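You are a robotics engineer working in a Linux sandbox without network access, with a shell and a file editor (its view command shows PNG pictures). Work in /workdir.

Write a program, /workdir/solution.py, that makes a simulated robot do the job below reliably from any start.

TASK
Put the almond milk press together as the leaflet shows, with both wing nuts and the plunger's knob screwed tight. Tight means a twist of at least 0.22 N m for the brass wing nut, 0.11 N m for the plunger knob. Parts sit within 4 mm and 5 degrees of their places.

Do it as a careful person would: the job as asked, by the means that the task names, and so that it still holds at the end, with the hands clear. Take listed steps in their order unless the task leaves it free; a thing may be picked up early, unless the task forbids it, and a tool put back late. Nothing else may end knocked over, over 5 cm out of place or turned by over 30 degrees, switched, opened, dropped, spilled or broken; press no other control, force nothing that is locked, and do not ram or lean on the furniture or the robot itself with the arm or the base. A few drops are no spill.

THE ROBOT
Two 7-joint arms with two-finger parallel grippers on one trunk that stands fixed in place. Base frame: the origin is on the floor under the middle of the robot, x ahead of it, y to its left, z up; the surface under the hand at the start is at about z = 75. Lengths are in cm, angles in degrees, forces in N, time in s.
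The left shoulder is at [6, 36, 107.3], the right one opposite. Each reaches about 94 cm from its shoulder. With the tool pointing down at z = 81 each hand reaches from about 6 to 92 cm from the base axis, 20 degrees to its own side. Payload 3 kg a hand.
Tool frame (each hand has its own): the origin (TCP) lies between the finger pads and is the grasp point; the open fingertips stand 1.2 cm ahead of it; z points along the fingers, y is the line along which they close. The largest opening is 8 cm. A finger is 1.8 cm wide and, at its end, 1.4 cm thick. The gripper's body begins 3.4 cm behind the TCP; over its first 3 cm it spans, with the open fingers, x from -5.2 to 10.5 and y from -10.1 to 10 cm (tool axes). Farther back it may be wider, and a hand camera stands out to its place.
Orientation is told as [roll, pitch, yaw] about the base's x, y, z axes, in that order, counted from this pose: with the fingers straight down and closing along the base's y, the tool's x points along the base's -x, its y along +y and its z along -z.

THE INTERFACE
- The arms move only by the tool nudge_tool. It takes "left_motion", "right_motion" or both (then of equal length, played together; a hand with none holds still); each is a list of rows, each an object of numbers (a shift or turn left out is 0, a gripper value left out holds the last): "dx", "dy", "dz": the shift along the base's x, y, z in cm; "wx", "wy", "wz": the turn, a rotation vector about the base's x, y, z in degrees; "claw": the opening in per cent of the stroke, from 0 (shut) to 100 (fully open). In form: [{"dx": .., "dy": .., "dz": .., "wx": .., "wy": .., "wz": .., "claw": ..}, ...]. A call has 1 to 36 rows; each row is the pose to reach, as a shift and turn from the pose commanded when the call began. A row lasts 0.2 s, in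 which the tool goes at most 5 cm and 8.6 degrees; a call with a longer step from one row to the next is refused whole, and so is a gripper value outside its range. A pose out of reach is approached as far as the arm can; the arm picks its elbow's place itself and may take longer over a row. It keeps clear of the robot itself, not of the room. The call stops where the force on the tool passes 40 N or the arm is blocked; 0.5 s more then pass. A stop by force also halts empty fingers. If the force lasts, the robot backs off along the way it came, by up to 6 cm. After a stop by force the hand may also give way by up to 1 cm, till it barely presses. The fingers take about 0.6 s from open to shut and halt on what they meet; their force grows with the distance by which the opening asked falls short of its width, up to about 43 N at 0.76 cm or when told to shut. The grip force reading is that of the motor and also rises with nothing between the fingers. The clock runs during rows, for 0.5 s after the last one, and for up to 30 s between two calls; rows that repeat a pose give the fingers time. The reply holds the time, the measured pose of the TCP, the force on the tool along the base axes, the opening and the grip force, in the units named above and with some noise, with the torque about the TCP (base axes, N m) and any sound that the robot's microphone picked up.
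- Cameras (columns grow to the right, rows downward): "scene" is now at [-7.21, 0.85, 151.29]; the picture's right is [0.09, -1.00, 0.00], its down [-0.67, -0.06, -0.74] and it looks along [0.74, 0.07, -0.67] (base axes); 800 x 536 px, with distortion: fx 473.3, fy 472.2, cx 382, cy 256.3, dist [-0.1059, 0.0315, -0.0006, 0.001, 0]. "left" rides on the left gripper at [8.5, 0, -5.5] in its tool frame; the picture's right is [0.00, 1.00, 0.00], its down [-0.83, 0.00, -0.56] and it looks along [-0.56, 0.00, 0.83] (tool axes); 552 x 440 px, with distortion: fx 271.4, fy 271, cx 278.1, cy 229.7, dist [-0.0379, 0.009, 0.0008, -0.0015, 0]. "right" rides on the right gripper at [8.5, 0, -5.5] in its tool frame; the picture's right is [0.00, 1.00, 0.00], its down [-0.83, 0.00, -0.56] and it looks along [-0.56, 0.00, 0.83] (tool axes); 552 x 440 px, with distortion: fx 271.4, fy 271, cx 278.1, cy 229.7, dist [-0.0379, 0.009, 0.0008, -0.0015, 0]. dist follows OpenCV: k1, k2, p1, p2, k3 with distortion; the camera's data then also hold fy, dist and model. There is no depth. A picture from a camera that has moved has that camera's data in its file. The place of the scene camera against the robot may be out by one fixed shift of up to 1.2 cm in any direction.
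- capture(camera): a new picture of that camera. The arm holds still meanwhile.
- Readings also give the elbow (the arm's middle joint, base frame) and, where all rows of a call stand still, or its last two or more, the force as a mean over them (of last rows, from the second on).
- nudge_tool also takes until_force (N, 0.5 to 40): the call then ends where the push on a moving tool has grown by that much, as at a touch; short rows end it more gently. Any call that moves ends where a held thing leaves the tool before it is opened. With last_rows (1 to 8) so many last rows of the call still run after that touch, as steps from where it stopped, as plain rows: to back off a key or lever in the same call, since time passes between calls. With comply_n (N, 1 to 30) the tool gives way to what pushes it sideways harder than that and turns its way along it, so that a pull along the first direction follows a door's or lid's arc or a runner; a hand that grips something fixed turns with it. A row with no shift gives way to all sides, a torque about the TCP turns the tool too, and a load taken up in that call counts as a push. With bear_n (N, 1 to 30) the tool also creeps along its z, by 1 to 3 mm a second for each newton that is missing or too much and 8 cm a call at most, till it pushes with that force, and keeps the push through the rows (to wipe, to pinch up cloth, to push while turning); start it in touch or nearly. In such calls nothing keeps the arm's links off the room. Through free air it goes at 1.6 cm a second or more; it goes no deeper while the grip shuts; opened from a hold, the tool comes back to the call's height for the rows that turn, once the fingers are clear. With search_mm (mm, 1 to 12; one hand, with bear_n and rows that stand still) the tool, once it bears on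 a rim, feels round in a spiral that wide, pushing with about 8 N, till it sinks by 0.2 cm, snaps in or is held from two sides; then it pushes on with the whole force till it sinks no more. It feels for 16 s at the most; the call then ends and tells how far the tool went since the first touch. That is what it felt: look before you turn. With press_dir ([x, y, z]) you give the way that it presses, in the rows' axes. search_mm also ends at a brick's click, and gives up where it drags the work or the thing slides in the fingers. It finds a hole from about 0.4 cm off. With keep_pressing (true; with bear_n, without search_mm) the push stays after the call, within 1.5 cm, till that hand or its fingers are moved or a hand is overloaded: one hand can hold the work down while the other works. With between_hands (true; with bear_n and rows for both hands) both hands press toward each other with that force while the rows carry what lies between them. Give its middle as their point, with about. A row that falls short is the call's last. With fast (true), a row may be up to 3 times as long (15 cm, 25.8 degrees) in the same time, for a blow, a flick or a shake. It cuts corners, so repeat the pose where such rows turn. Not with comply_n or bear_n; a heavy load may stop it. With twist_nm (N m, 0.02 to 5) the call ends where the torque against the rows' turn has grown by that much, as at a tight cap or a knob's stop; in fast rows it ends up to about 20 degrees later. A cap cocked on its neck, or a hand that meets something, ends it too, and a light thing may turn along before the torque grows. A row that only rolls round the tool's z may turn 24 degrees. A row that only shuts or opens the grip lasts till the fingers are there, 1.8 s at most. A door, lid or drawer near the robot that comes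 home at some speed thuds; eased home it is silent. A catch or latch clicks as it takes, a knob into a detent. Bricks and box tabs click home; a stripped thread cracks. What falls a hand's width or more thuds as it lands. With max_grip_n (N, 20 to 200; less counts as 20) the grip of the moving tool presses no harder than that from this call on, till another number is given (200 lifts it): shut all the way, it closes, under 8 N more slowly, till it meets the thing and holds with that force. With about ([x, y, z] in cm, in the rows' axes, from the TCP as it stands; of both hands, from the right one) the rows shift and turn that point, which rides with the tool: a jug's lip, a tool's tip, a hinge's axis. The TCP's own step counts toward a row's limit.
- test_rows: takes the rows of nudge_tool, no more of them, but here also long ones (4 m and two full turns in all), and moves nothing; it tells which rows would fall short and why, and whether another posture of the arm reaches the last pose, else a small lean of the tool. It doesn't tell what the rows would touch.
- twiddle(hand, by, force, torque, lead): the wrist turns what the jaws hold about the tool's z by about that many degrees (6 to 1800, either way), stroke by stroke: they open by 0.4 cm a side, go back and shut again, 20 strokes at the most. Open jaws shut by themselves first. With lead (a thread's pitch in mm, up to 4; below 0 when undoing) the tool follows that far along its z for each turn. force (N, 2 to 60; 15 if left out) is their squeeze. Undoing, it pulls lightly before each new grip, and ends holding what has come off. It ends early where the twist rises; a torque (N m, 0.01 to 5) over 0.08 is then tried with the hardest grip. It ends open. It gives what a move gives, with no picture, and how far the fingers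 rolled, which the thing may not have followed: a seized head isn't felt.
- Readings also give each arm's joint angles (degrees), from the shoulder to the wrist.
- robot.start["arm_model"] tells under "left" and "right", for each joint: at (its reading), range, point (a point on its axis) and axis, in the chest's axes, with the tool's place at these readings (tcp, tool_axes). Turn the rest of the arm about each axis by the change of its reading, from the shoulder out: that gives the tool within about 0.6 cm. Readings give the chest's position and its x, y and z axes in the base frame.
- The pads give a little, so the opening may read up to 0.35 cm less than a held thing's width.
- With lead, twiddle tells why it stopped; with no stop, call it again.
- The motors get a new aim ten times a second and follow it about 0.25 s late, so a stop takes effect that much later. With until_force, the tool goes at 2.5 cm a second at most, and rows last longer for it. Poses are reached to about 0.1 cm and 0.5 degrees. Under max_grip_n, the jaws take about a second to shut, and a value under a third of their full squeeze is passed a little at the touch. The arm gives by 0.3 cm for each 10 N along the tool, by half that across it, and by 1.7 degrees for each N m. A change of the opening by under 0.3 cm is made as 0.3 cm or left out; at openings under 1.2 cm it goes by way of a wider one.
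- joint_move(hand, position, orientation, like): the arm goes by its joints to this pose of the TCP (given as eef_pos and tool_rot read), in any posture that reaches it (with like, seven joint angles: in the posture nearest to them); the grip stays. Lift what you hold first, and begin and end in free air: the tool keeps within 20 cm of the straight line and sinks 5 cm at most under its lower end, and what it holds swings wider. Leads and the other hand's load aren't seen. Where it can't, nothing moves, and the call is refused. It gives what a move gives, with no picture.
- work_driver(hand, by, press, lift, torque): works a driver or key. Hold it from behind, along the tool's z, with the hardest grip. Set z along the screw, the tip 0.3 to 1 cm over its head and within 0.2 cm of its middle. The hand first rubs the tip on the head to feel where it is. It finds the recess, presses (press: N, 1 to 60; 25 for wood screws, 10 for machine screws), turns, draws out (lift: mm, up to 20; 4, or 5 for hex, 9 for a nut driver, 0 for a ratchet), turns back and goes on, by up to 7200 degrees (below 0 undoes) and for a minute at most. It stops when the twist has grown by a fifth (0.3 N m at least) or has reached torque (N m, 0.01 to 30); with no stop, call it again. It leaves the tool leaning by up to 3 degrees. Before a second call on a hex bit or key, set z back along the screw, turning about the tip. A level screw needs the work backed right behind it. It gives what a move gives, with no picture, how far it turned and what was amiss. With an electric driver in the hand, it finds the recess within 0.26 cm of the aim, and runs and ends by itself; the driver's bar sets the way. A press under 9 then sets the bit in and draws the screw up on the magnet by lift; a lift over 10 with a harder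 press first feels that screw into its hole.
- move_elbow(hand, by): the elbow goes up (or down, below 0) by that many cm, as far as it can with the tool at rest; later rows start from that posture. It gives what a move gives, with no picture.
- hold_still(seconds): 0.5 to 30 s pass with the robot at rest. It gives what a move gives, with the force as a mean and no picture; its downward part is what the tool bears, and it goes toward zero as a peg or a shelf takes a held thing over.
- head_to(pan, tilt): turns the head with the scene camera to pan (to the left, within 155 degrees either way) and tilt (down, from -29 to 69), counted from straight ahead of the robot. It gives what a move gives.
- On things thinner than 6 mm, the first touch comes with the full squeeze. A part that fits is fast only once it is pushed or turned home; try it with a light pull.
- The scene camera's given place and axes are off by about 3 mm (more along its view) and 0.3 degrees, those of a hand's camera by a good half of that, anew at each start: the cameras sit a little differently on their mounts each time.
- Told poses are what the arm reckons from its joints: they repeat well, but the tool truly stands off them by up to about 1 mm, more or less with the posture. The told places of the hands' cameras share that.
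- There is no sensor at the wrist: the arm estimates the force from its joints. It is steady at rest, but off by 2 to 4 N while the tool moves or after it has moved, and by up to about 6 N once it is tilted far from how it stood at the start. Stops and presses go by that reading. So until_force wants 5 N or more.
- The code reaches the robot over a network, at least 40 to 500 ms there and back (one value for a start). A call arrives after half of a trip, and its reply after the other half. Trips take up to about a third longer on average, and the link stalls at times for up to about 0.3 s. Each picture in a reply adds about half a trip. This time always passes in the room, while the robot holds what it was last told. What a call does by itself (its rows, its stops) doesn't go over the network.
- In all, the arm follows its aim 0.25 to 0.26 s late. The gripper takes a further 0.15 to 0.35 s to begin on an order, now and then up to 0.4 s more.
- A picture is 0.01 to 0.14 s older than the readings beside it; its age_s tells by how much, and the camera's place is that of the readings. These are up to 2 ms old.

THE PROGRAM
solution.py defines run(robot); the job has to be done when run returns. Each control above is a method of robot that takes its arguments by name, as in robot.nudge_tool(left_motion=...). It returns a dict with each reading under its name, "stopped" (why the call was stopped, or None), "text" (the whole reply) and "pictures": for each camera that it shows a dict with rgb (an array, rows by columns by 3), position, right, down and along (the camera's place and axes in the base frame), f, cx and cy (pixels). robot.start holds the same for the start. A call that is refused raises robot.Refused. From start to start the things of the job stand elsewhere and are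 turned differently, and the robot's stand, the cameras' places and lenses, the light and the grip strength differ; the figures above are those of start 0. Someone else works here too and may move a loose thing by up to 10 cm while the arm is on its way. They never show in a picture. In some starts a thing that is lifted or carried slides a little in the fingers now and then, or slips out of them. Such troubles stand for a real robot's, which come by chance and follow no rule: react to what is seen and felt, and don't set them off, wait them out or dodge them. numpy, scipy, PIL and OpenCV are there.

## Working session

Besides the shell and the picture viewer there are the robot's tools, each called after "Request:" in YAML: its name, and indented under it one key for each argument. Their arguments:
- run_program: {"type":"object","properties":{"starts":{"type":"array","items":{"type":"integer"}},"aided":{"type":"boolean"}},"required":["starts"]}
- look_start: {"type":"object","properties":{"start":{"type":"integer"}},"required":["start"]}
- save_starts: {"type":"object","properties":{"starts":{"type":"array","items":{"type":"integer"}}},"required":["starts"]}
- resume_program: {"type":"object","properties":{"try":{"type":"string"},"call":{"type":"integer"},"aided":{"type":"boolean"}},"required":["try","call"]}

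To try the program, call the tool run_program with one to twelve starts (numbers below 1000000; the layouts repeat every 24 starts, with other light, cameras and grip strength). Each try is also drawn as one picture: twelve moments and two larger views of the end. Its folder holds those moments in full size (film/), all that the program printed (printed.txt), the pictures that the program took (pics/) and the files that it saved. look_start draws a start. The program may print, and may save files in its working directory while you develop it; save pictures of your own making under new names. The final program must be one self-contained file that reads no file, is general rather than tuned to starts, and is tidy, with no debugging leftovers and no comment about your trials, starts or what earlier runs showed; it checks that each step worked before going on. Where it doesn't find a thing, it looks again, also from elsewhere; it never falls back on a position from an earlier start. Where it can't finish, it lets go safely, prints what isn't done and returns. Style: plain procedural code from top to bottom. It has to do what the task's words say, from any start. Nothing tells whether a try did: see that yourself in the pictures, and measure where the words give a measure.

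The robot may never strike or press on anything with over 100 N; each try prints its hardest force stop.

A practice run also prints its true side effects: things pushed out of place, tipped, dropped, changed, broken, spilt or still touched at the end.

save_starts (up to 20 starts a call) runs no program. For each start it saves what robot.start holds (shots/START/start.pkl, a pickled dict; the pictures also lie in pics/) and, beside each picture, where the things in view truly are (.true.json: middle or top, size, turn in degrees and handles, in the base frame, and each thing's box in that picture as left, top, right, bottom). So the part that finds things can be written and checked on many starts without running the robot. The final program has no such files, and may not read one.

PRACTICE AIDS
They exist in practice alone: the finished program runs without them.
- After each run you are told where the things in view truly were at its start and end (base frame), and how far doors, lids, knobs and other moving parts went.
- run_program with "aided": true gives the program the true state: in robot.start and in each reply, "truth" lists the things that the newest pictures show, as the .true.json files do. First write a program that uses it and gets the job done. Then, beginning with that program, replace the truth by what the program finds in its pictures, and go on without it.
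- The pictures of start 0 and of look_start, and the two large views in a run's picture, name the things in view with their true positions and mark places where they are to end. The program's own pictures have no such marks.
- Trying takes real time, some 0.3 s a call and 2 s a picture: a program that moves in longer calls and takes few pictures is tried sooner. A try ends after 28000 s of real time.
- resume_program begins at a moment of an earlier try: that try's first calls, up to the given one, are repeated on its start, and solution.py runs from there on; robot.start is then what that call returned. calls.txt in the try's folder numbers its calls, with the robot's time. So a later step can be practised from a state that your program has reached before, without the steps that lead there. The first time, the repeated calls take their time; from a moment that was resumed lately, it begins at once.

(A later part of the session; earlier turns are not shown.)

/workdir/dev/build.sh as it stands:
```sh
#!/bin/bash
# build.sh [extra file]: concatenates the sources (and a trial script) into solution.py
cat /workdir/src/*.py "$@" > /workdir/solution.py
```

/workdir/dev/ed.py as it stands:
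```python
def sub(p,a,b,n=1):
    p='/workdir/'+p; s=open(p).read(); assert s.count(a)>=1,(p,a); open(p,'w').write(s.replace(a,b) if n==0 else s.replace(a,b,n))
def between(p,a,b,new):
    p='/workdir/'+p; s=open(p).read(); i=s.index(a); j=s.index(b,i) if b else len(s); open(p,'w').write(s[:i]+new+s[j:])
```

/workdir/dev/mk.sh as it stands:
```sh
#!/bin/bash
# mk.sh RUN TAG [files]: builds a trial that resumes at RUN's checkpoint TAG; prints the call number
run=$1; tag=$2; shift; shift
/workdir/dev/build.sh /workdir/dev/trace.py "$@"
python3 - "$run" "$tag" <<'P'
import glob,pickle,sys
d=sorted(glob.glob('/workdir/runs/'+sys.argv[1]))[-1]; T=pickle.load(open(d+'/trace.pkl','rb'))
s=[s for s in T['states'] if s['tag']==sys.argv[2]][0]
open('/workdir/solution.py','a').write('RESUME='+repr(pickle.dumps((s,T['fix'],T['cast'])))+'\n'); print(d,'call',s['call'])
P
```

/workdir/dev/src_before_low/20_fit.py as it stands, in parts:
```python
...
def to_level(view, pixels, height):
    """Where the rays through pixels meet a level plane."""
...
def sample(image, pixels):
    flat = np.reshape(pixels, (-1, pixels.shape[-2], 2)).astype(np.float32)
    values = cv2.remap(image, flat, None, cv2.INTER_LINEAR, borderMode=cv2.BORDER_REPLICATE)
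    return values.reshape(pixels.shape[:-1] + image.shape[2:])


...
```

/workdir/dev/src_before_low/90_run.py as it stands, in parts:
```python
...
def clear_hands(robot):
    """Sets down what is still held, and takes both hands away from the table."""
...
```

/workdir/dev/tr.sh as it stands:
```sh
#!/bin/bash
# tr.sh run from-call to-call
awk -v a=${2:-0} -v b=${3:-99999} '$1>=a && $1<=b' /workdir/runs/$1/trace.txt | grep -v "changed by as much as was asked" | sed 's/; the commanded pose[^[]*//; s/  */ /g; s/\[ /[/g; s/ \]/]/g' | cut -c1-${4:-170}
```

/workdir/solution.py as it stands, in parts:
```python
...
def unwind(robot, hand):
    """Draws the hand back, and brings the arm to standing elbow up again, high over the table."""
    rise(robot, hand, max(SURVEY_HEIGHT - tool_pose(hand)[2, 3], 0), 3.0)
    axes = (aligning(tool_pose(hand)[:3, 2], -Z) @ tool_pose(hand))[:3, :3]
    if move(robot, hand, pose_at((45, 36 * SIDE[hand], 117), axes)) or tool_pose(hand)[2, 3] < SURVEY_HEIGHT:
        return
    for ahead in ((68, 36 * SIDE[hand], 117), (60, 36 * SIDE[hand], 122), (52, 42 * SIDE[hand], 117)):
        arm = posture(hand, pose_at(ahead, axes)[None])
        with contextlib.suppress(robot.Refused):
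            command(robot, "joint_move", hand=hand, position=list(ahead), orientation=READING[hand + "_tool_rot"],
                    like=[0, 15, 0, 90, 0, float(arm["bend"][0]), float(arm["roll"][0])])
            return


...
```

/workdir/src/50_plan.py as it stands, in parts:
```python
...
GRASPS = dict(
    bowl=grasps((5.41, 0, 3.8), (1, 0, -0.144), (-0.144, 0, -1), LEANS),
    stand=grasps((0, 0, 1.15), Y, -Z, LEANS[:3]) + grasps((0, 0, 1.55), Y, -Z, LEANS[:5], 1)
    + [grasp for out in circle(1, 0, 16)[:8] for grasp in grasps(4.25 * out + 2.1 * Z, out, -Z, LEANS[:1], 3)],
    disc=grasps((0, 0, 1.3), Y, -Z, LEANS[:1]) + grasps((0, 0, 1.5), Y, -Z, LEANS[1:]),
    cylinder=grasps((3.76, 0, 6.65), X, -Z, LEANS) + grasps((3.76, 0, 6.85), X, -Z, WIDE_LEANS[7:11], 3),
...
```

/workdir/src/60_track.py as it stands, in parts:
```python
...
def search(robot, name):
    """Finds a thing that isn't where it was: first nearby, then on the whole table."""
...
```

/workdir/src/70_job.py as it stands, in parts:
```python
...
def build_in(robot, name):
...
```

```bash
cd /workdir; dev/tr.sh 037_start54 37 100 190; cat /tmp/s2.txt; dev/tr.sh 036_start61 500 575 150; dev/tr.sh 036_start53 470 495 150
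```

```text
 37 77.9 locate_press True s0.72 press@[69.9 -0.1 84.1] t0 e[-0.11 -0.1 0.06] T0 yaw 89.9
 37 77.9 check_seated True s0.72 bowl@[69.9 0. 79.4] t0 e[-0.11 -0.06 0.02] T0 off [0.14 0. -0.]
 37 77.9 ===== stand
 37 77.9 best_pick stand cost 1.7 right [55.4 3.9 76.5] slant 0 span 56 swing -0 bend 32 roll -82 goals 1
 44 93.8 locate True s0.67 stand@[55.5 3.9 76.] t0 e[0.11 -0.19 0.03] T0
 44 93.8 best_pick stand cost 1.1 right [55.5 3.9 76.5] slant 0 span 56 swing -1 bend 32 roll -82 goals 1
 51 103.5 measure_load True s0.64 w0.71 stand@[55.5 3.9 80.1] t0 e[0.16 -0.16 0.05] T0 grip [-0.09 -0. 0.44 0. 0. -1.]
 51 103.5 best_goal final True right [69.9 -0.2 79.] slant 0 span 65 swing -0 bend 48 roll -91
 53 106.4 measure_load True s0.61 w0.71 stand@[69.9 -0.1 98.1] t0 e[0.12 -0.16 0.08] T0 grip [-0.08 -0. 0.43 0. -0. -1.]
 53 106.4 locate_press True s0.61 press@[70.1 -0.2 84.1] t0 e[0.1 -0.17 0.06] T0 yaw 89.5
 56 111.0 measure_load True s0.64 w0.71 stand@[70.1 -0.2 83.2] t0 e[0.11 -0.17 0.11] T0 grip [-0.09 -0. 0.44 0. 0. -1.]
 56 111.0 locate_press True s0.54 press@[70.2 -0.1 84.1] t0 e[0.16 -0.14 0.06] T0 yaw 89.6
 60 118.1 feel_down of 5.00 short 0.57 F[1.4, 0.2, 0.2] stop
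 60 118.1 insert -> True
 63 120.8 locate_press True s0.46 press@[70.2 -0.2 84.1] t0 e[0.15 -0.15 0.06] T0 yaw 89.6
 63 120.8 check_seated True s0.55 stand@[70.1 -0. 78.6] t1 e[0.12 -0.14 0.] T0 off [0.13 0.05 0.]
 63 120.8 ===== disc
 63 120.8 best_pick disc cost 1.1 right [56. -39.4 77.6] slant 1 span 42 swing -1 bend 18 roll 56 goals 1
 68 130.8 locate True s0.87 disc@[56.1 -39.4 76.8] t0 e[0.02 -0.11 -0.01] T0
 68 130.8 best_pick disc cost 0.4 right [56.1 -39.4 77.6] slant 0 span 42 swing -0 bend 19 roll 57 goals 1
 75 140.2 measure_load True s0.84 w1.30 disc@[56.1 -39.5 80.9] t0 e[0.04 -0.16 0.08] T0 grip [-0.09 0. 0.77 -0.01 0. -1.]
 75 140.2 best_goal final True right [70.1 -0.1 80.4] slant 0 span 65 swing 0 bend 49 roll -30
 78 146.4 measure_load True s0.69 w1.30 disc@[70. -0.1 97.8] t2 e[0.03 -0.28 0.07] T0 grip [-0.04 -0. 0.79 0.03 -0. -1.]
 78 146.4 locate_press True s0.62 press@[70.1 -0.2 84.1] t0 e[0.12 -0.2 0.06] T0 yaw 89.8
 81 151.4 measure_load True s0.77 w1.26 disc@[70.1 -0.1 80.7] t2 e[0.03 -0.27 0.1] T1 grip [-0.05 -0.01 1.35 0.05 -0. -1.]
 81 151.4 locate_press True s0.39 press@[70.1 -0.2 84.1] t0 e[0.14 -0.21 0.06] T0 yaw 90.3
 83 153.1 measure_load True s0.81 w1.26 disc@[70.1 -0.1 81.2] t1 e[0.1 -0.3 0.07] T3 grip [-0.04 -0. 1.35 0.03 -0. -1.]
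 83 153.1 locate_press True s0.41 press@[70.1 -0.2 84.1] t0 e[0.15 -0.21 0.06] T0 yaw 90.4
 87 158.8 feel_down of 2.00 short 0.35 F[1.7, 0.3, -0.2] stop
 87 158.8 insert -> True
 90 161.5 locate_press True s0.42 press@[70.1 -0.2 84.1] t0 e[0.14 -0.2 0.06] T0 yaw 90.4
 90 161.5 check_seated True s0.59 disc@[70.2 0.1 79.6] t0 e[0.14 -0.13 0.] T0 off [0.13 -0.15 0.]
 90 161.5 ===== cylinder
 90 161.5 best_pick cylinder cost 1.0 right [79.9 -8. 82.] slant 11 span 67 swing 5 bend 42 roll -19 goals 1
 94 166.9 locate True s0.66 cylinder@[82.3 -10.9 78.7] t0 e[0.07 -0.2 0.01] T0
 94 166.9 best_pick cylinder cost 0.4 right [80. -7.9 82.] slant 12 span 67 swing 5 bend 41 roll -18 goals 1
22 layouts
036_start56 nut 1 from [ 90. -12.] to [91.8 -6.4 76. ] rel [ 17.  -11.5] h 22
036_start56 nut 1 from [ 90. -12.] to [84.6 -5.2 76. ] rel [  9.8 -10.3] h 36
036_start56 nut 1 from [ 90. -12.] to [91.  -5.7 76. ] rel [ 16.2 -10.8] h 37
036_start56 nut 1 from [ 90. -12.] to [91.4 -7.1 76. ] rel [ 16.6 -12.1] h 25
034_start44 nut 2 from [ 82. -18.] to [ 83.1 -10.1  75.8] rel [13.2 -5. ] h -1
034_start44 nut 2 from [ 82. -18.] to [82.  -8.9 75.8] rel [12.1 -3.7] h -78
034_start44 nut 2 from [ 82. -18.] to [82.7 -8.2 75.8] rel [12.8 -3. ] h -29
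{'plunger': [132, np.int64(0), np.int64(0)], 'crossbar': [132, np.int64(0), np.int64(0)], 'nut': [264, np.int64(51), np.int64(7)], 'knob': [132, np.int64(6), np.int64(0)]}
 507 1075.9 roll -9 Mz -0.02 g 0.8 w 2.11 Fz -0.3 z 93.48
 523 1102.6 roll -9 Mz 0.12 g 0.6 w 2.09 Fz -1.0 z 93.48
 539 1127.2 roll -9 Mz -0.02 g 0.9 w 2.13 Fz 1.8 z 93.45
 555 1155.3 roll -9 Mz -0.06 g 0.1 w 2.13 Fz 0.0 z 93.50
 560 1166.3 ! right {'twist_nm': 0.45} stopped in row 2 (right hand): the torque grew by the amount asked[] F [-1.8, -0.3, -0.5] z 93.52
 560 1166.3 roll -14 STOP Mz 0.29 g 15.3 w 2.22 Fz -0.5 z 93.50
 561 1167.6 roll -2 Mz 0.54 g 16.2 w 2.18 Fz 1.3 z 93.50
 562 1169.0 roll -2 Mz 0.49 g 15.5 w 2.16 Fz 1.6 z 93.50
 564 1172.8 ! right {} stopped in row 2 (right hand): the held thing left the tool[] F [-3.1, 0.9, 1.2] z 93.54
 564 1172.8 roll -2 STOP Mz -0.02 g 0.1 w 2.11 Fz -1.0 z 93.52
 565 1174.2 roll -2 Mz -0.03 g 0.0 w 2.11 Fz -2.4 z 93.51
 566 1175.5 roll -2 Mz 0.01 g 0.1 w 2.11 Fz 0.1 z 93.51
 567 1177.6 roll -2 Mz 0.71 g 24.0 w 2.02 Fz 1.8 z 93.51
 567 1177.6 pull_nut_tight -> True
 573 1185.5 find press s0.26 [71.7 -6.8 85.4] t0
 573 1185.5 locate_press True s0.39 press@[71.7 -5.7 84.1] t0 e[-0.06 0.01 0.06] T0 yaw 77.2
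 573 1185.5 measure_on_press True s0.50 nut 2@[70. -13.3 92.6] t0 e[0.19 -0.1 0.05] T0 z 91.61
 573 1185.5 screw_on -> True
 573 1185.5 ===== knob
 573 1185.5 best_pick knob cost 0.9 right [81.6 -25.6 78.9] slant 11 span 65 swing 12 bend 40 roll -47 goals 1
 476 841.9 roll -9 Mz 0.29 g 6.0 w 1.98 Fz -0.4 z 93.49
 477 843.0 roll -2 Mz 0.38 g 7.6 w 2.05 Fz 0.2 z 93.50
 478 844.0 roll -2 Mz 0.29 g 6.7 w 2.05 Fz -0.9 z 93.49
 479 845.1 roll -2 Mz 0.45 g 8.0 w 2.05 Fz -1.2 z 93.49
 480 846.1 roll -2 Mz 0.42 g 8.0 w 2.05 Fz 0.3 z 93.48
 481 847.2 roll -2 Mz 0.49 g 8.2 w 2.08 Fz -0.4 z 93.46
 482 848.2 roll -2 Mz 0.32 g 8.3 w 2.08 Fz -0.8 z 93.49
 483 849.3 roll -2 Mz 0.42 g 8.9 w 2.08 Fz -1.1 z 93.50
 484 850.3 roll -2 Mz 0.33 g 8.7 w 2.08 Fz 1.0 z 93.51
 485 851.4 roll -2 Mz 0.36 g 9.0 w 2.08 Fz 0.8 z 93.49
 486 852.5 roll -2 Mz 0.24 g 5.6 w 1.98 Fz 0.1 z 93.48
 486 852.5 pull_nut_tight -> True
 492 858.6 find press s0.61 [61.7 -5.6 85.4] t0
 492 858.6 notice_changes ['press']
 492 858.6 locate_press True s0.61 press@[61.7 -5.6 84.1] t0 e[0.09 -0.05 0.06] T0 yaw 74.9
 492 858.6 measure_on_press True s0.59 nut 2@[63.7 2. 92.6] t1 e[0.03 -0.02 -0.04] T0 z 91.52
 492 858.6 screw_on -> True
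 492 858.6 ===== knob
 492 858.6 best_pick knob cost 0.7 right [52.3 -45.4 78.9] slant 6 span 41 swing -0 bend 26 roll -12 goals 1
```

```bash
cd /workdir; cat > dev/one.py <<'E'
def trial(robot):
    allg=GRASPS['stand']; _bp=best_pick; state=dict(first=True)
    def bp(name,goals,near):
        if state['first']: GRASPS['stand']=allg[16:]
        try: return _bp(name,goals,near)
        finally: GRASPS['stand']=allg
    globals()['best_pick']=bp
    _sa=set_aside
    def sa(*a):
        state['first']=False; return _sa(*a)
    globals()['set_aside']=sa
    build_in(robot,'stand'); clear_hands(robot)
E
dev/mk.sh 037_start54 stand dev/one.py
python3 - <<'E'
import glob,re
for d in sorted(glob.glob('/workdir/runs/03[4-7]*')):
    L=open(d+'/trace.txt').read().split('\n'); out=[]; cur=[]; idle=[]
    for l in L:
        m=re.search(r'roll (-?\d+) +(STOP)? *Mz (-?[\d.]+) g ([\d.]+)',l)
        if m:
            (cur if float(m[4])>5 else idle).append((float(m[3]),float(m[4])))
        if '===== ' in l: cur=[]; idle=[]
        if 'pull_nut_tight -> True' in l:
            t=sorted(c[0] for c in cur); i=sum(c[0] for c in idle[-8:])/max(len(idle[-8:]),1)
            out.append('n%d top3 %.2f mean %.2f idle %.2f g %.0f'%(len(cur),sum(t[-3:])/len(t[-3:]),sum(t)/len(t),i,max(c[1] for c in cur)))
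    print(d[-11:],' | '.join(out))
E
```

```text
/workdir/runs/037_start54 call 37
034_start32 n6 top3 0.55 mean 0.42 idle 0.05 g 19 | n4 top3 0.44 mean 0.43 idle -0.00 g 9
034_start36 
034_start37 n5 top3 0.36 mean 0.25 idle -0.08 g 12 | n4 top3 0.51 mean 0.49 idle -0.00 g 26
034_start38 n5 top3 0.56 mean 0.42 idle 0.02 g 10 | n5 top3 0.53 mean 0.42 idle 0.03 g 14
034_start39 n6 top3 0.53 mean 0.38 idle 0.03 g 10 | n4 top3 0.65 mean 0.58 idle 0.01 g 11
034_start42 n5 top3 0.50 mean 0.42 idle 0.07 g 13 | n8 top3 0.54 mean 0.47 idle 0.10 g 9
034_start44 n7 top3 0.49 mean 0.42 idle 0.04 g 11 | n5 top3 0.33 mean 0.21 idle -0.12 g 9
034_start47 n5 top3 0.52 mean 0.48 idle 0.06 g 11 | n4 top3 0.74 mean 0.68 idle 0.03 g 19
035_start40 n4 top3 0.36 mean 0.28 idle -0.04 g 8 | n8 top3 0.37 mean 0.25 idle 0.02 g 9
035_start41 n4 top3 0.30 mean 0.26 idle -0.09 g 9 | n6 top3 0.43 mean 0.31 idle -0.03 g 11
035_start48 n4 top3 0.46 mean 0.39 idle 0.04 g 9 | n4 top3 0.55 mean 0.51 idle 0.03 g 11
035_start49 n4 top3 0.55 mean 0.49 idle 0.04 g 16 | n5 top3 0.53 mean 0.40 idle 0.07 g 15
035_start50 n7 top3 0.68 mean 0.61 idle 0.27 g 13 | n8 top3 0.34 mean 0.24 idle 0.06 g 10
035_start51 n4 top3 0.56 mean 0.51 idle 0.14 g 14 | n4 top3 0.61 mean 0.55 idle 0.14 g 11
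035_start52 n5 top3 0.43 mean 0.34 idle -0.06 g 11 | n4 top3 0.47 mean 0.41 idle -0.07 g 12
035_start53 n5 top3 0.38 mean 0.29 idle -0.09 g 9
035_start54 n8 top3 0.74 mean 0.46 idle 0.14 g 36 | n4 top3 0.38 mean 0.29 idle -0.09 g 9
035_start55 n5 top3 0.61 mean 0.51 idle 0.15 g 8 | n8 top3 0.57 mean 0.45 idle 0.10 g 9
035_start57 n4 top3 0.52 mean 0.44 idle -0.02 g 11 | n4 top3 0.54 mean 0.49 idle -0.03 g 13
035_start67 n6 top3 0.47 mean 0.36 idle -0.04 g 10 | n3 top3 0.38 mean 0.38 idle -0.05 g 12
036_start49 n5 top3 0.53 mean 0.41 idle 0.09 g 10 | n4 top3 0.57 mean 0.53 idle 0.12 g 19
036_start53 n5 top3 0.43 mean 0.34 idle -0.01 g 9 | n11 top3 0.45 mean 0.36 idle 0.13 g 9
036_start54 
036_start56 n4 top3 0.43 mean 0.38 idle -0.10 g 12 | n4 top3 0.40 mean 0.33 idle -0.02 g 10
036_start58 n6 top3 0.35 mean 0.27 idle -0.07 g 7 | n8 top3 0.56 mean 0.41 idle 0.03 g 11
036_start59 n3 top3 0.47 mean 0.47 idle -0.02 g 13 | n3 top3 0.51 mean 0.51 idle 0.04 g 21
036_start60 n4 top3 0.56 mean 0.49 idle 0.04 g 12 | n5 top3 0.65 mean 0.39 idle 0.04 g 21
036_start61 n5 top3 0.44 mean 0.37 idle 0.03 g 15 | n4 top3 0.58 mean 0.51 idle 0.03 g 24
036_start62 n3 top3 0.48 mean 0.48 idle -0.06 g 24 | n5 top3 0.34 mean 0.23 idle -0.13 g 11
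036_start63 n6 top3 0.58 mean 0.46 idle 0.06 g 8 | n4 top3 0.64 mean 0.49 idle 0.08 g 13
036_start64 n4 top3 0.47 mean 0.42 idle 0.02 g 13 | n6 top3 0.59 mean 0.32 idle 0.00 g 13
036_start65 n5 top3 0.49 mean 0.41 idle -0.01 g 10 | n9 top3 0.34 mean 0.20 idle -0.15 g 11
037_start54 n8 top3 0.53 mean 0.41 idle 0.08 g 10 | n5 top3 0.37 mean 0.24 idle -0.07 g 11
```

Request:
resume_program:
  try: "037_start54"
  call: 37
  aided: true

```text
start 54: the program ran to its end; ended at 151 s after 40 calls; force stops 0; side effects: none; picture: runs/038_start54/film.png
truly, at the start (base frame, cm): press base middle [70.0, 0.0, 84.0], turned -90.0 degrees; milk bowl middle [75.6, 22.7, 78.2], turned -90.0 degrees; white sieve stand middle [55.4, 4.1, 76.0], turned 122.0 degrees; sieve disc middle [56.1, -39.3, 76.8], turned 148.0 degrees; perforated cylinder middle [82.2, -10.7, 78.7], turned -5.0 degrees; plunger middle [79.4, -34.0, 84.4], turned -44.0 degrees; walnut crossbar middle [68.8, 40.5, 76.8], turned 0.0 degrees; black spacer sleeve middle [71.8, 33.0, 82.4], turned -90.0 degrees; black spacer sleeve middle [68.3, -30.0, 82.4], turned -90.0 degrees; plunger knob middle [68.5, -39.7, 77.8], turned 23.0 degrees; brass wing nut middle [52.8, 38.8, 75.7], turned -58.0 degrees; brass wing nut middle [51.3, -22.9, 75.8], turned -74.0 degrees; drying board middle [68.8, 29.5, 76.5], turned -90.0 degrees; drying board middle [68.8, -29.5, 76.5], turned -90.0 degrees
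truly, at the end (base frame, cm): press base middle [70.0, 0.0, 84.0], turned -90.0 degrees; milk bowl middle [70.0, 0.1, 79.4], turned -116.0 degrees; white sieve stand middle [70.1, 0.0, 78.6], turned 120.0 degrees; sieve disc middle [56.1, -39.3, 76.8], turned 148.0 degrees; perforated cylinder middle [82.2, -10.7, 78.7], turned -5.0 degrees; plunger middle [79.4, -34.0, 84.4], turned -44.0 degrees; walnut crossbar middle [68.8, 40.5, 76.8], turned 0.0 degrees; black spacer sleeve middle [71.8, 33.0, 82.4], turned -90.0 degrees; black spacer sleeve middle [68.3, -30.0, 82.4], turned -90.0 degrees; plunger knob middle [68.5, -39.7, 77.8], turned 23.0 degrees; brass wing nut middle [52.8, 38.8, 75.7], turned -58.0 degrees; brass wing nut middle [51.3, -22.9, 75.8], turned -74.0 degrees
```

```bash
cd /workdir; dev/tr.sh 038_start54 37 100 190; dev/tr.sh 036_start53 395 478 100 | tail -22
```

```text
 37 78.0 ===== stand
 37 78.0 best_pick stand cost inf - goals 1
 37 78.0 best_pick stand cost 10.5 left [54.4 -0.2 77.5] slant 0 span 52 swing 0 bend 29 roll 23 goals 24
 41 87.0 locate True s0.66 stand@[55.3 4. 76.] t1 e[-0.13 -0.14 0.01] T0
 41 87.0 best_pick stand cost inf - goals 1
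 41 87.0 best_pick stand cost 9.9 left [54.3 -0.2 77.5] slant 1 span 53 swing -1 bend 30 roll 23 goals 24
 48 97.7 measure_load True s0.69 w0.55 stand@[55.3 3.8 79.8] t0 e[-0.11 -0.16 -0.06] T0 grip [0.01 4.2 1.48 0.01 0. -1.]
 48 97.7 best_goal final False left [61.7 17.4 79.9] slant 0 span 50 swing -0 bend 30 roll 33
 51 107.8 feel_down of 3.40 short 0.53 F[-0.7, 0.2, 1.2] stop
 53 110.4 set_aside -> None
 53 110.4 best_pick stand cost 1.8 left [60.6 21.4 77.6] slant 0 span 49 swing -0 bend 25 roll -15 goals 1
 55 113.5 locate True s0.79 stand@[60.6 21.4 77.] t1 e[-0.12 -0.16 0.] T0
 55 113.5 best_pick stand cost 1.1 left [60.6 21.4 77.5] slant 1 span 49 swing 1 bend 26 roll -15 goals 1
 62 123.2 measure_load True s0.64 w0.71 stand@[60.7 21.4 80.9] t0 e[-0.15 -0.11 -0.09] T0 grip [-0.06 0. 0.56 0.02 -0. -1.]
 62 123.2 best_goal final True left [69.9 -0.1 79.2] slant 1 span 65 swing 1 bend 50 roll -30
 64 126.7 measure_load True s0.69 w0.69 stand@[69.9 -0.1 97.6] t0 e[-0.1 -0.09 -0.11] T0 grip [-0.08 -0. 1.01 0.01 -0. -1.]
 64 126.7 locate_press True s0.66 press@[69.9 -0.1 84.1] t0 e[-0.08 -0.09 0.06] T0 yaw 90.0
 67 131.7 measure_load True s0.68 w0.69 stand@[69.9 -0. 83.2] t0 e[-0.05 -0.13 -0.08] T0 grip [-0.08 -0. 1.01 0.01 -0. -1.]
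 67 131.7 locate_press True s0.66 press@[69.9 -0.1 84.1] t0 e[-0.11 -0.12 0.06] T0 yaw 90.0
 71 139.4 feel_down of 5.00 short 0.35 F[-0.7, -0.9, 1.9] stop
 71 139.4 insert -> True
 74 142.1 locate_press True s0.68 press@[69.9 -0.1 84.1] t0 e[-0.11 -0.15 0.06] T0 yaw 90.0
 74 142.1 check_seated True s0.71 stand@[69.9 -0.1 78.6] t1 e[-0.18 -0.13 -0.01] T0 off [0.03 -0.03 -0.01]
 396 708.5 roll -53 Mz 0.01 g 0.3 w 2.15 Fz 1.9 z 93.92
 398 715.1 roll -205 Mz 0.08 g 0.7 w 2.08 Fz -1.9 z 93.85
 400 721.6 roll -205 Mz 0.17 g 0.5 w 2.11 Fz -0.5 z 93.79
 402 728.1 roll -206 Mz 0.15 g 0.4 w 2.11 Fz 0.9 z 93.77
 404 734.7 roll -205 Mz 0.12 g 1.0 w 2.15 Fz 0.4 z 93.75
 406 742.3 roll -205 Mz 0.04 g 1.0 w 2.21 Fz 1.0 z 93.61
 408 748.8 roll -205 Mz 0.20 g 1.0 w 2.15 Fz 0.1 z 93.61
 410 755.8 roll -205 Mz 0.19 g 0.1 w 2.21 Fz -0.5 z 93.56
 412 762.4 roll -205 Mz 0.21 g 0.8 w 2.15 Fz 0.1 z 93.47
 428 782.2 roll -9 Mz 0.08 g 1.2 w 2.15 Fz -1.0 z 93.44
 444 802.0 roll -9 Mz 0.09 g 1.3 w 2.08 Fz 0.5 z 93.44
 460 821.8 roll -9 Mz 0.13 g 0.5 w 2.11 Fz -1.7 z 93.46
 476 841.9 roll -9 Mz 0.29 g 6.0 w 1.98 Fz -0.4 z 93.49
 477 843.0 roll -2 Mz 0.38 g 7.6 w 2.05 Fz 0.2 z 93.50
 478 844.0 roll -2 Mz 0.29 g 6.7 w 2.05 Fz -0.9 z 93.49
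```

```bash
cd /workdir; python3 - <<'E'
import glob,re,numpy as np
rows=[]
for d in sorted(glob.glob('/workdir/runs/03[2-7]*')):
    try: L=open(d+'/trace.txt').read().split('\n')
    except Exception: continue
    cur=[]; idle=[]; part=''
    for l in L:
        m=re.search(r'roll (-?\d+) +(STOP)? *Mz (-?[\d.]+) g ([\d.]+) w ([\d.]+)',l)
        if m and 'nut' in part:
            g=float(m[4])
            if g<2.5: idle.append(float(m[3]))
            elif g>5: cur.append((float(m[3]),g,float(m[5])))
        if '===== ' in l: cur=[]; idle=[]; part=l
        if 'pull_nut_tight -> True' in l and len(idle)>5:
            c=np.array(cur); i=np.mean(idle)
            for t,g,w in cur: rows.append((t-i,g))
            if len(c)>=7: print(d[-11:],part[-5:],'idle %.2f sd %.2f'%(i,np.std(idle)),'t',(c[:,0]-i).round(2),'g',c[:,1].round())
r=np.array(rows)
for a,b in ((5,6),(6,7),(7,8),(8,9),(9,10),(10,12),(12,15),(15,20),(20,40)):
    s=r[(r[:,1]>=a)&(r[:,1]<b),0]; print(a,b,len(s),s.mean().round(2),s.std().round(2))
E
```

```text
032_start42 nut 1 idle 0.04 sd 0.06 t [0.07 0.16 0.23 0.24 0.4  0.46 0.5 ] g [15.  7.  9. 13. 12. 12. 12.]
032_start43 nut 1 idle -0.01 sd 0.05 t [ 0.05  0.09 -0.02 -0.    0.24  0.37  0.48  0.56] g [11. 11.  6. 10. 13. 13. 13. 14.]
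032_start47 nut 1 idle 0.10 sd 0.07 t [0.21 0.34 0.38 0.41 0.35 0.33 0.51 0.52] g [ 8.  8.  9.  8.  9. 10. 11. 11.]
034_start42 nut 2 idle 0.12 sd 0.09 t [0.28 0.29 0.37 0.51 0.34 0.34 0.29 0.37] g [8. 8. 7. 8. 8. 8. 8. 9.]
034_start44 nut 1 idle 0.03 sd 0.05 t [0.27 0.36 0.38 0.43 0.37 0.43 0.51] g [10. 10. 10. 10. 11. 10. 11.]
035_start40 nut 2 idle -0.06 sd 0.10 t [0.08 0.2  0.26 0.33 0.39 0.32 0.43 0.48] g [8. 7. 8. 8. 8. 8. 8. 9.]
035_start50 nut 1 idle 0.25 sd 0.07 t [0.14 0.32 0.39 0.4  0.4  0.39 0.48] g [10. 10. 10. 10. 11. 11. 13.]
035_start50 nut 2 idle 0.05 sd 0.09 t [0.02 0.14 0.15 0.15 0.22 0.24 0.34 0.28] g [ 9.  8.  9.  9.  9. 10. 10. 10.]
035_start54 nut 1 idle 0.07 sd 0.10 t [ 0.44  0.56  0.28 -0.04  0.18  0.29  0.84  0.6 ] g [16. 24. 18.  6. 23. 33. 34. 36.]
035_start55 nut 2 idle 0.09 sd 0.10 t [0.15 0.31 0.24 0.34 0.42 0.41 0.48 0.55] g [8. 7. 7. 7. 8. 8. 9. 9.]
036_start53 nut 2 idle 0.11 sd 0.07 t [0.18 0.27 0.18 0.34 0.31 0.38 0.21 0.31 0.22 0.25 0.13] g [6. 8. 7. 8. 8. 8. 8. 9. 9. 9. 6.]
036_start58 nut 2 idle 0.06 sd 0.07 t [0.13 0.18 0.31 0.33 0.32 0.43 0.49 0.59] g [ 6. 10. 10. 11. 10. 10. 10. 11.]
036_start65 nut 2 idle -0.13 sd 0.07 t [0.22 0.1  0.26 0.29 0.5  0.36 0.32 0.37 0.54] g [ 8. 10.  9. 10. 10. 10. 10. 11. 11.]
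037_start54 nut 1 idle 0.09 sd 0.08 t [0.17 0.07 0.32 0.47 0.34 0.39 0.36 0.46] g [ 6.  8.  7.  8.  8.  8.  9. 10.]
5 6 7 0.14 0.1
6 7 27 0.22 0.16
7 8 44 0.31 0.13
8 9 50 0.34 0.13
9 10 59 0.36 0.13
10 12 111 0.41 0.16
12 15 56 0.42 0.14
15 20 20 0.41 0.23
20 40 16 0.52 0.15
```

```bash
cd /workdir; dev/build.sh; python3 - <<'E'
import ast,re
s=open('/workdir/solution.py').read(); t=ast.parse(s)
names=[]
for n in t.body:
    if isinstance(n,(ast.FunctionDef,ast.ClassDef)): names.append(n.name)
    elif isinstance(n,ast.Assign):
        names+=[x.id for tg in n.targets for x in ast.walk(tg) if isinstance(x,ast.Name)]
used=[x.id for x in ast.walk(t) if isinstance(x,ast.Name) and isinstance(x.ctx,ast.Load)]
print('unused',[n for n in names if n not in used])
for f in [n for n in ast.walk(t) if isinstance(n,ast.FunctionDef)]:
    loads={x.id for x in ast.walk(f) if isinstance(x,ast.Name) and isinstance(x.ctx,ast.Load)}
    st={x.id for x in ast.walk(f) if isinstance(x,ast.Name) and isinstance(x.ctx,ast.Store)}|{a.arg for a in f.args.args}
    u=[n for n in st-loads if n!='_']
    if u: print(f.name,u)
print('long',[i+1 for i,l in enumerate(s.split('\n')) if len(l)>132], max(len(l) for l in s.split('\n')))
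print([l for l in s.split('\n') if re.search(r'print\(|open\(|pickle|truth|\btrial|start \d',l)])
E
cat src/20_fit.py
```

```text
unused ['to_level', 'run']
long [] 132
['        print("The press is put together.")', '        print(f"Stopped: {reason}. Not done: {\', \'.join(name for name in PARTS if name not in BUILT)}.")']


# ---------------------------------------------------------------- fitting shapes to pictures

def to_pixels(view, points):
    local = apply(view["inverse"], points)
    flat = local[..., :2] / np.maximum(local[..., 2:], 0.1)
    x, y = np.moveaxis(np.clip(flat, -1.6, 1.6), -1, 0)
    k1, k2, p1, p2, k3 = view["dist"]
    r2 = x * x + y * y
    scale = 1 + r2 * (k1 + r2 * (k2 + r2 * k3))
    return np.stack([x * scale + 2 * p1 * x * y + p2 * (r2 + 2 * x * x),
                     y * scale + 2 * p2 * x * y + p1 * (r2 + 2 * y * y)], -1) * view["focal"] + view["centre"]


def to_level(view, pixels, height):
    """Where the rays through pixels meet a level plane."""
    flat = (np.asarray(pixels, float).reshape(-1, 1, 2) - view["centre"]) / view["focal"]
    flat = cv2.undistortPoints(flat, np.eye(3), view["dist"])[:, 0]
    rays = np.c_[flat, np.ones(len(flat))] @ view["pose"][:3, :3].T
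    eye = view["pose"][:3, 3]
    return eye + rays * ((height - eye[2]) / np.minimum(rays[:, 2], -1e-3))[:, None]


def sample(image, pixels):
    flat = np.reshape(pixels, (-1, pixels.shape[-2], 2)).astype(np.float32)
    values = cv2.remap(image, flat, None, cv2.INTER_LINEAR, borderMode=cv2.BORDER_REPLICATE)
    return values.reshape(pixels.shape[:-1] + image.shape[2:])


def colour_cast(rgb):
    """The colour that grey things have in a picture."""
    pixels, cast = rgb[::3, ::3].reshape(-1, 3) + 1.0, np.ones(3)
    pixels = pixels[(pixels[:, 1] > np.percentile(pixels[:, 1], 40)) & (pixels.max(1) < 250)]
    for share in (70, 50, 35):
        saturation = (pixels / cast).max(1) / (pixels / cast).min(1)
        greys = pixels[saturation <= np.percentile(saturation, share)]
        cast = np.median(greys / greys[:, 1:2], 0)
    return cast


def make_view(picture, pose, cast=1.0):
    """A picture with its camera; its tones are the brightness and two colour differences."""
    smooth = cv2.GaussianBlur(((picture["rgb"] + 1.0) / cast).astype(np.float32), (0, 0), 0.6)
    red, green, blue = np.moveaxis(smooth / np.float32(np.percentile(smooth[..., 1], 75)), -1, 0)
    tones = np.dstack([(red + green + blue) / 3, red - blue, 1.5 * (red - green)])
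    hues = np.log(np.dstack([red / green, green / blue, green]))
    height, width = red.shape
    free = np.zeros((height, width), np.float32)
    free[3:-3, 3:-3] = 1
    return dict(rgb=picture["rgb"], tones=tones, hues=hues, free=free, pose=pose, inverse=inverse(pose),
                focal=np.array([picture["f"], picture.get("fy", picture["f"])]),
                centre=np.array([picture["cx"], picture["cy"]]), dist=np.array(picture.get("dist", np.zeros(5)), float))


def hidden_by(kind, pose, points, eye):
    """Which points a part hides from the eye."""
    middle, radius = apply(pose, SHAPES[kind]["middle"]), SHAPES[kind]["radius"]
    rays = unit(eye - points)
    nearest = np.sum((middle - points) * rays, 1)
    half = np.sqrt(np.maximum(radius ** 2 - np.sum((middle - points) ** 2, 1) + nearest ** 2, 0))
    travelled, end = np.maximum(nearest - half, 0.12), np.minimum(nearest + half, np.linalg.norm(eye - points, axis=1))
    hidden = np.zeros(len(points), bool)
    going = np.flatnonzero((half > 0) & (travelled < end))
    while len(going):
        gap = distance_to(kind, pose, points[going] + rays[going] * travelled[going, None])
        hidden[going] = gap < -0.03
        travelled[going] += np.maximum(gap, 0.1)
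        going = going[~hidden[going] & (travelled[going] < end[going])]
    return hidden


def facing_edges(kind, pose, eye):
    """The creases and outlines of a part that face the eye."""
    edges = SHAPES[kind]["edges"]
    toward = apply(inverse(pose), eye) - edges[:, :3]
    front_a, front_b = np.sum(edges[:, 6:9] * toward, 1) > 0, np.sum(edges[:, 9:12] * toward, 1) > 0
    return edges[(front_a != front_b) | (front_a & (edges[:, 12] > 0))]


def seen_edges(kind, pose, view, others=(), masked=True):
    """The edge samples that a view shows, given the other parts about."""
    eye = view["pose"][:3, 3]
    edges = facing_edges(kind, pose, eye)
    if masked and len(edges):
        edges = edges[sample(view["free"], to_pixels(view, apply(pose, edges[:, :3]))) > 0.99]
    for other, other_pose in [(kind, pose), *others]:
        lifted = apply(pose, edges[:, :3] + 0.04 * (edges[:, 6:9] + edges[:, 9:12]))
        edges = edges[~hidden_by(other, other_pose, lifted, eye)]
    return edges


def edge_pixels(view, pose, edges):
    """The pixels of edge samples, and the picture's directions along and across them."""
    pixels = to_pixels(view, apply(pose, edges[:, :3]))
    along = unit(to_pixels(view, apply(pose, edges[:, :3] + 0.02 * edges[:, 3:6])) - pixels)
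    return pixels, along, along[:, ::-1] * (1, -1)


def nearest_edges(view, pixels, along, across, reach):
    """For each sample, how far across it the picture's edge lies, and how strong that is."""
    steps = np.arange(-np.ceil(reach) - 1, np.ceil(reach) + 1.1, 0.5)
    line = pixels[:, None] + across[:, None] * steps[:, None]
    tones = sum(sample(view["tones"], line + side * along[:, None]) for side in (-1.2, 0, 1.2)) / 3
    slope = np.linalg.norm(tones[:, 2:] - tones[:, :-2], axis=-1)
    before, here, after = slope[:, :-2], slope[:, 1:-1], slope[:, 2:]
    steps = steps[2:-2]
    merit = np.sqrt(here) * np.exp(-0.5 * (steps / (0.7 * reach)) ** 2) * ((here >= before) & (here > after))
    best = np.arange(len(pixels)), merit.argmax(1)
    bend = np.maximum(2 * here[best] - before[best] - after[best], 1e-6)
    offset = steps[best[1]] + np.clip(0.25 * (after[best] - before[best]) / bend, -0.25, 0.25)
    return offset, here[best] * (merit[best] > 0)


def edge_support(view, pose, edges):
    """From 0 to 1 for each sample: whether the picture has an edge there that runs the same way."""
    pixels, along, across = edge_pixels(view, pose, edges)
    offset, strength = nearest_edges(view, pixels, along, across, 1.5)
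    found = pixels + offset[:, None] * across
    lengthwise = np.linalg.norm(sample(view["tones"], found + along) - sample(view["tones"], found - along), axis=-1) / 2
    clean = np.maximum(strength - 1.5 * lengthwise, 0)
    return clean ** 2 / (clean ** 2 + 0.02 ** 2) * np.exp(-0.5 * (offset / 0.9) ** 2)


def fit(kind, pose, views, others=(), reaches=(6, 4, 2.5, 2, 1.5), slack=(2, 2, 2, 20, 20, 20), anchor=None):
    """Moves a pose until the part's edges lie on those of the pictures; gives the pose and a score from 0 to 1.

    slack tells how far the part is expected to lie from the anchor, along and about the base's axes.
    """
    anchor = pose if anchor is None else anchor
    middle = SHAPES[kind]["middle"]
    stiffness = 1 / (np.array(slack, float) * np.r_[np.ones(3), np.full(3, np.pi / 180)]) ** 2
    for number, reach in enumerate(np.repeat(reaches, 2)):
        if number % 4 == 0:
            seen = [(view, seen_edges(kind, pose, view, others)) for view in views]
            seen = [(view, edges) for view, edges in seen if len(edges) >= 8]
        if not seen:
            return pose, 0.0
        pivot = apply(pose, middle)
        normal = np.diag(stiffness)
        pull = stiffness * np.r_[apply(anchor, middle) - pivot, np.radians(turn_between(pose, anchor))]
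        for view, edges in seen:
            pixels, along, across = edge_pixels(view, pose, edges)
            offset, strength = nearest_edges(view, pixels, along, across, reach)
            points = apply(pose, edges[:, :3])
            by_shift = np.sum((to_pixels(view, points + 0.01 * np.eye(3)[:, None]) - pixels) * across, -1).T / 0.01
            rows = np.c_[by_shift, np.cross(points - pivot, by_shift)]
            weight = strength / (strength + 0.04) / (1 + (offset / (0.35 * reach)) ** 2) ** 2 / reach
            normal = normal + rows.T @ (rows * weight[:, None])
            pull = pull + rows.T @ (weight * offset)
        step = np.linalg.solve(normal, pull)
        pose = shift(*step[:3]) @ turned_about(pose, turn(np.degrees(step[3:])), pivot)
    return pose, float(np.concatenate([edge_support(view, pose, edges) for view, edges in seen]).mean())


def colour_match(hues, colour):
    low, high = np.array(COLOURS[colour], np.float32).T
    outside = np.maximum(np.maximum(low - hues, hues - high), 0) / np.float32([0.03, 0.06, 0.25])
    return np.exp(-np.sum(outside ** 2, -1))


def colour_score(kind, pose, views, others=()):
    """From 0 to 1: whether the views show the part's colour where it would be."""
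    matches = []
    for view in views if SHAPES[kind]["colour"] else ():
        points = apply(pose, SHAPES[kind]["core"])
        pixels = to_pixels(view, points)
        seen = sample(view["free"], pixels) > 0.99
        for other, other_pose in others:
            seen &= ~hidden_by(other, other_pose, points, view["pose"][:3, 3])
        matches.extend(colour_match(sample(view["hues"], pixels), SHAPES[kind]["colour"])[seen])
    return float(np.mean(matches)) if matches else 1.0
```

```bash
cd /workdir; cat > dev/e1.py <<'E'
from ed import *
between('src/20_fit.py','def to_level(','def sample(','')
sub('src/90_run.py','''    clear_hands(robot)
''','''    with contextlib.suppress(robot.Refused):
        clear_hands(robot)
''')
E
cd dev; python3 e1.py; cd ..; dev/build.sh; tail -22 solution.py; python3 -c "import solution" && cp solution.py dev/solution_039.py; rm -rf __pycache__
```

```text
def clear_hands(robot):
    """Sets down what is still held, and takes both hands away from the table."""
    if still_held():
        put_down(robot)
    for hand in HANDS if "leaflet" in WORLD else ():
        if not is_near(tool_pose(hand), PARKED[hand], 5, 20):
            travel(robot, hand, PARKED[hand])


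def run(robot):
    try:
        find_everything(robot, wake_up(robot))
        make_room(robot)
        for name in PARTS:
            if name in PARTS[:PARTS.index("crossbar") + 1]:
                clear_ahead(robot)
            build_in(robot, name)
        print("The press is put together.")
    except (Stuck, robot.Refused) as reason:
        print(f"Stopped: {reason}. Not done: {', '.join(name for name in PARTS if name not in BUILT)}.")
    with contextlib.suppress(robot.Refused):
        clear_hands(robot)
```

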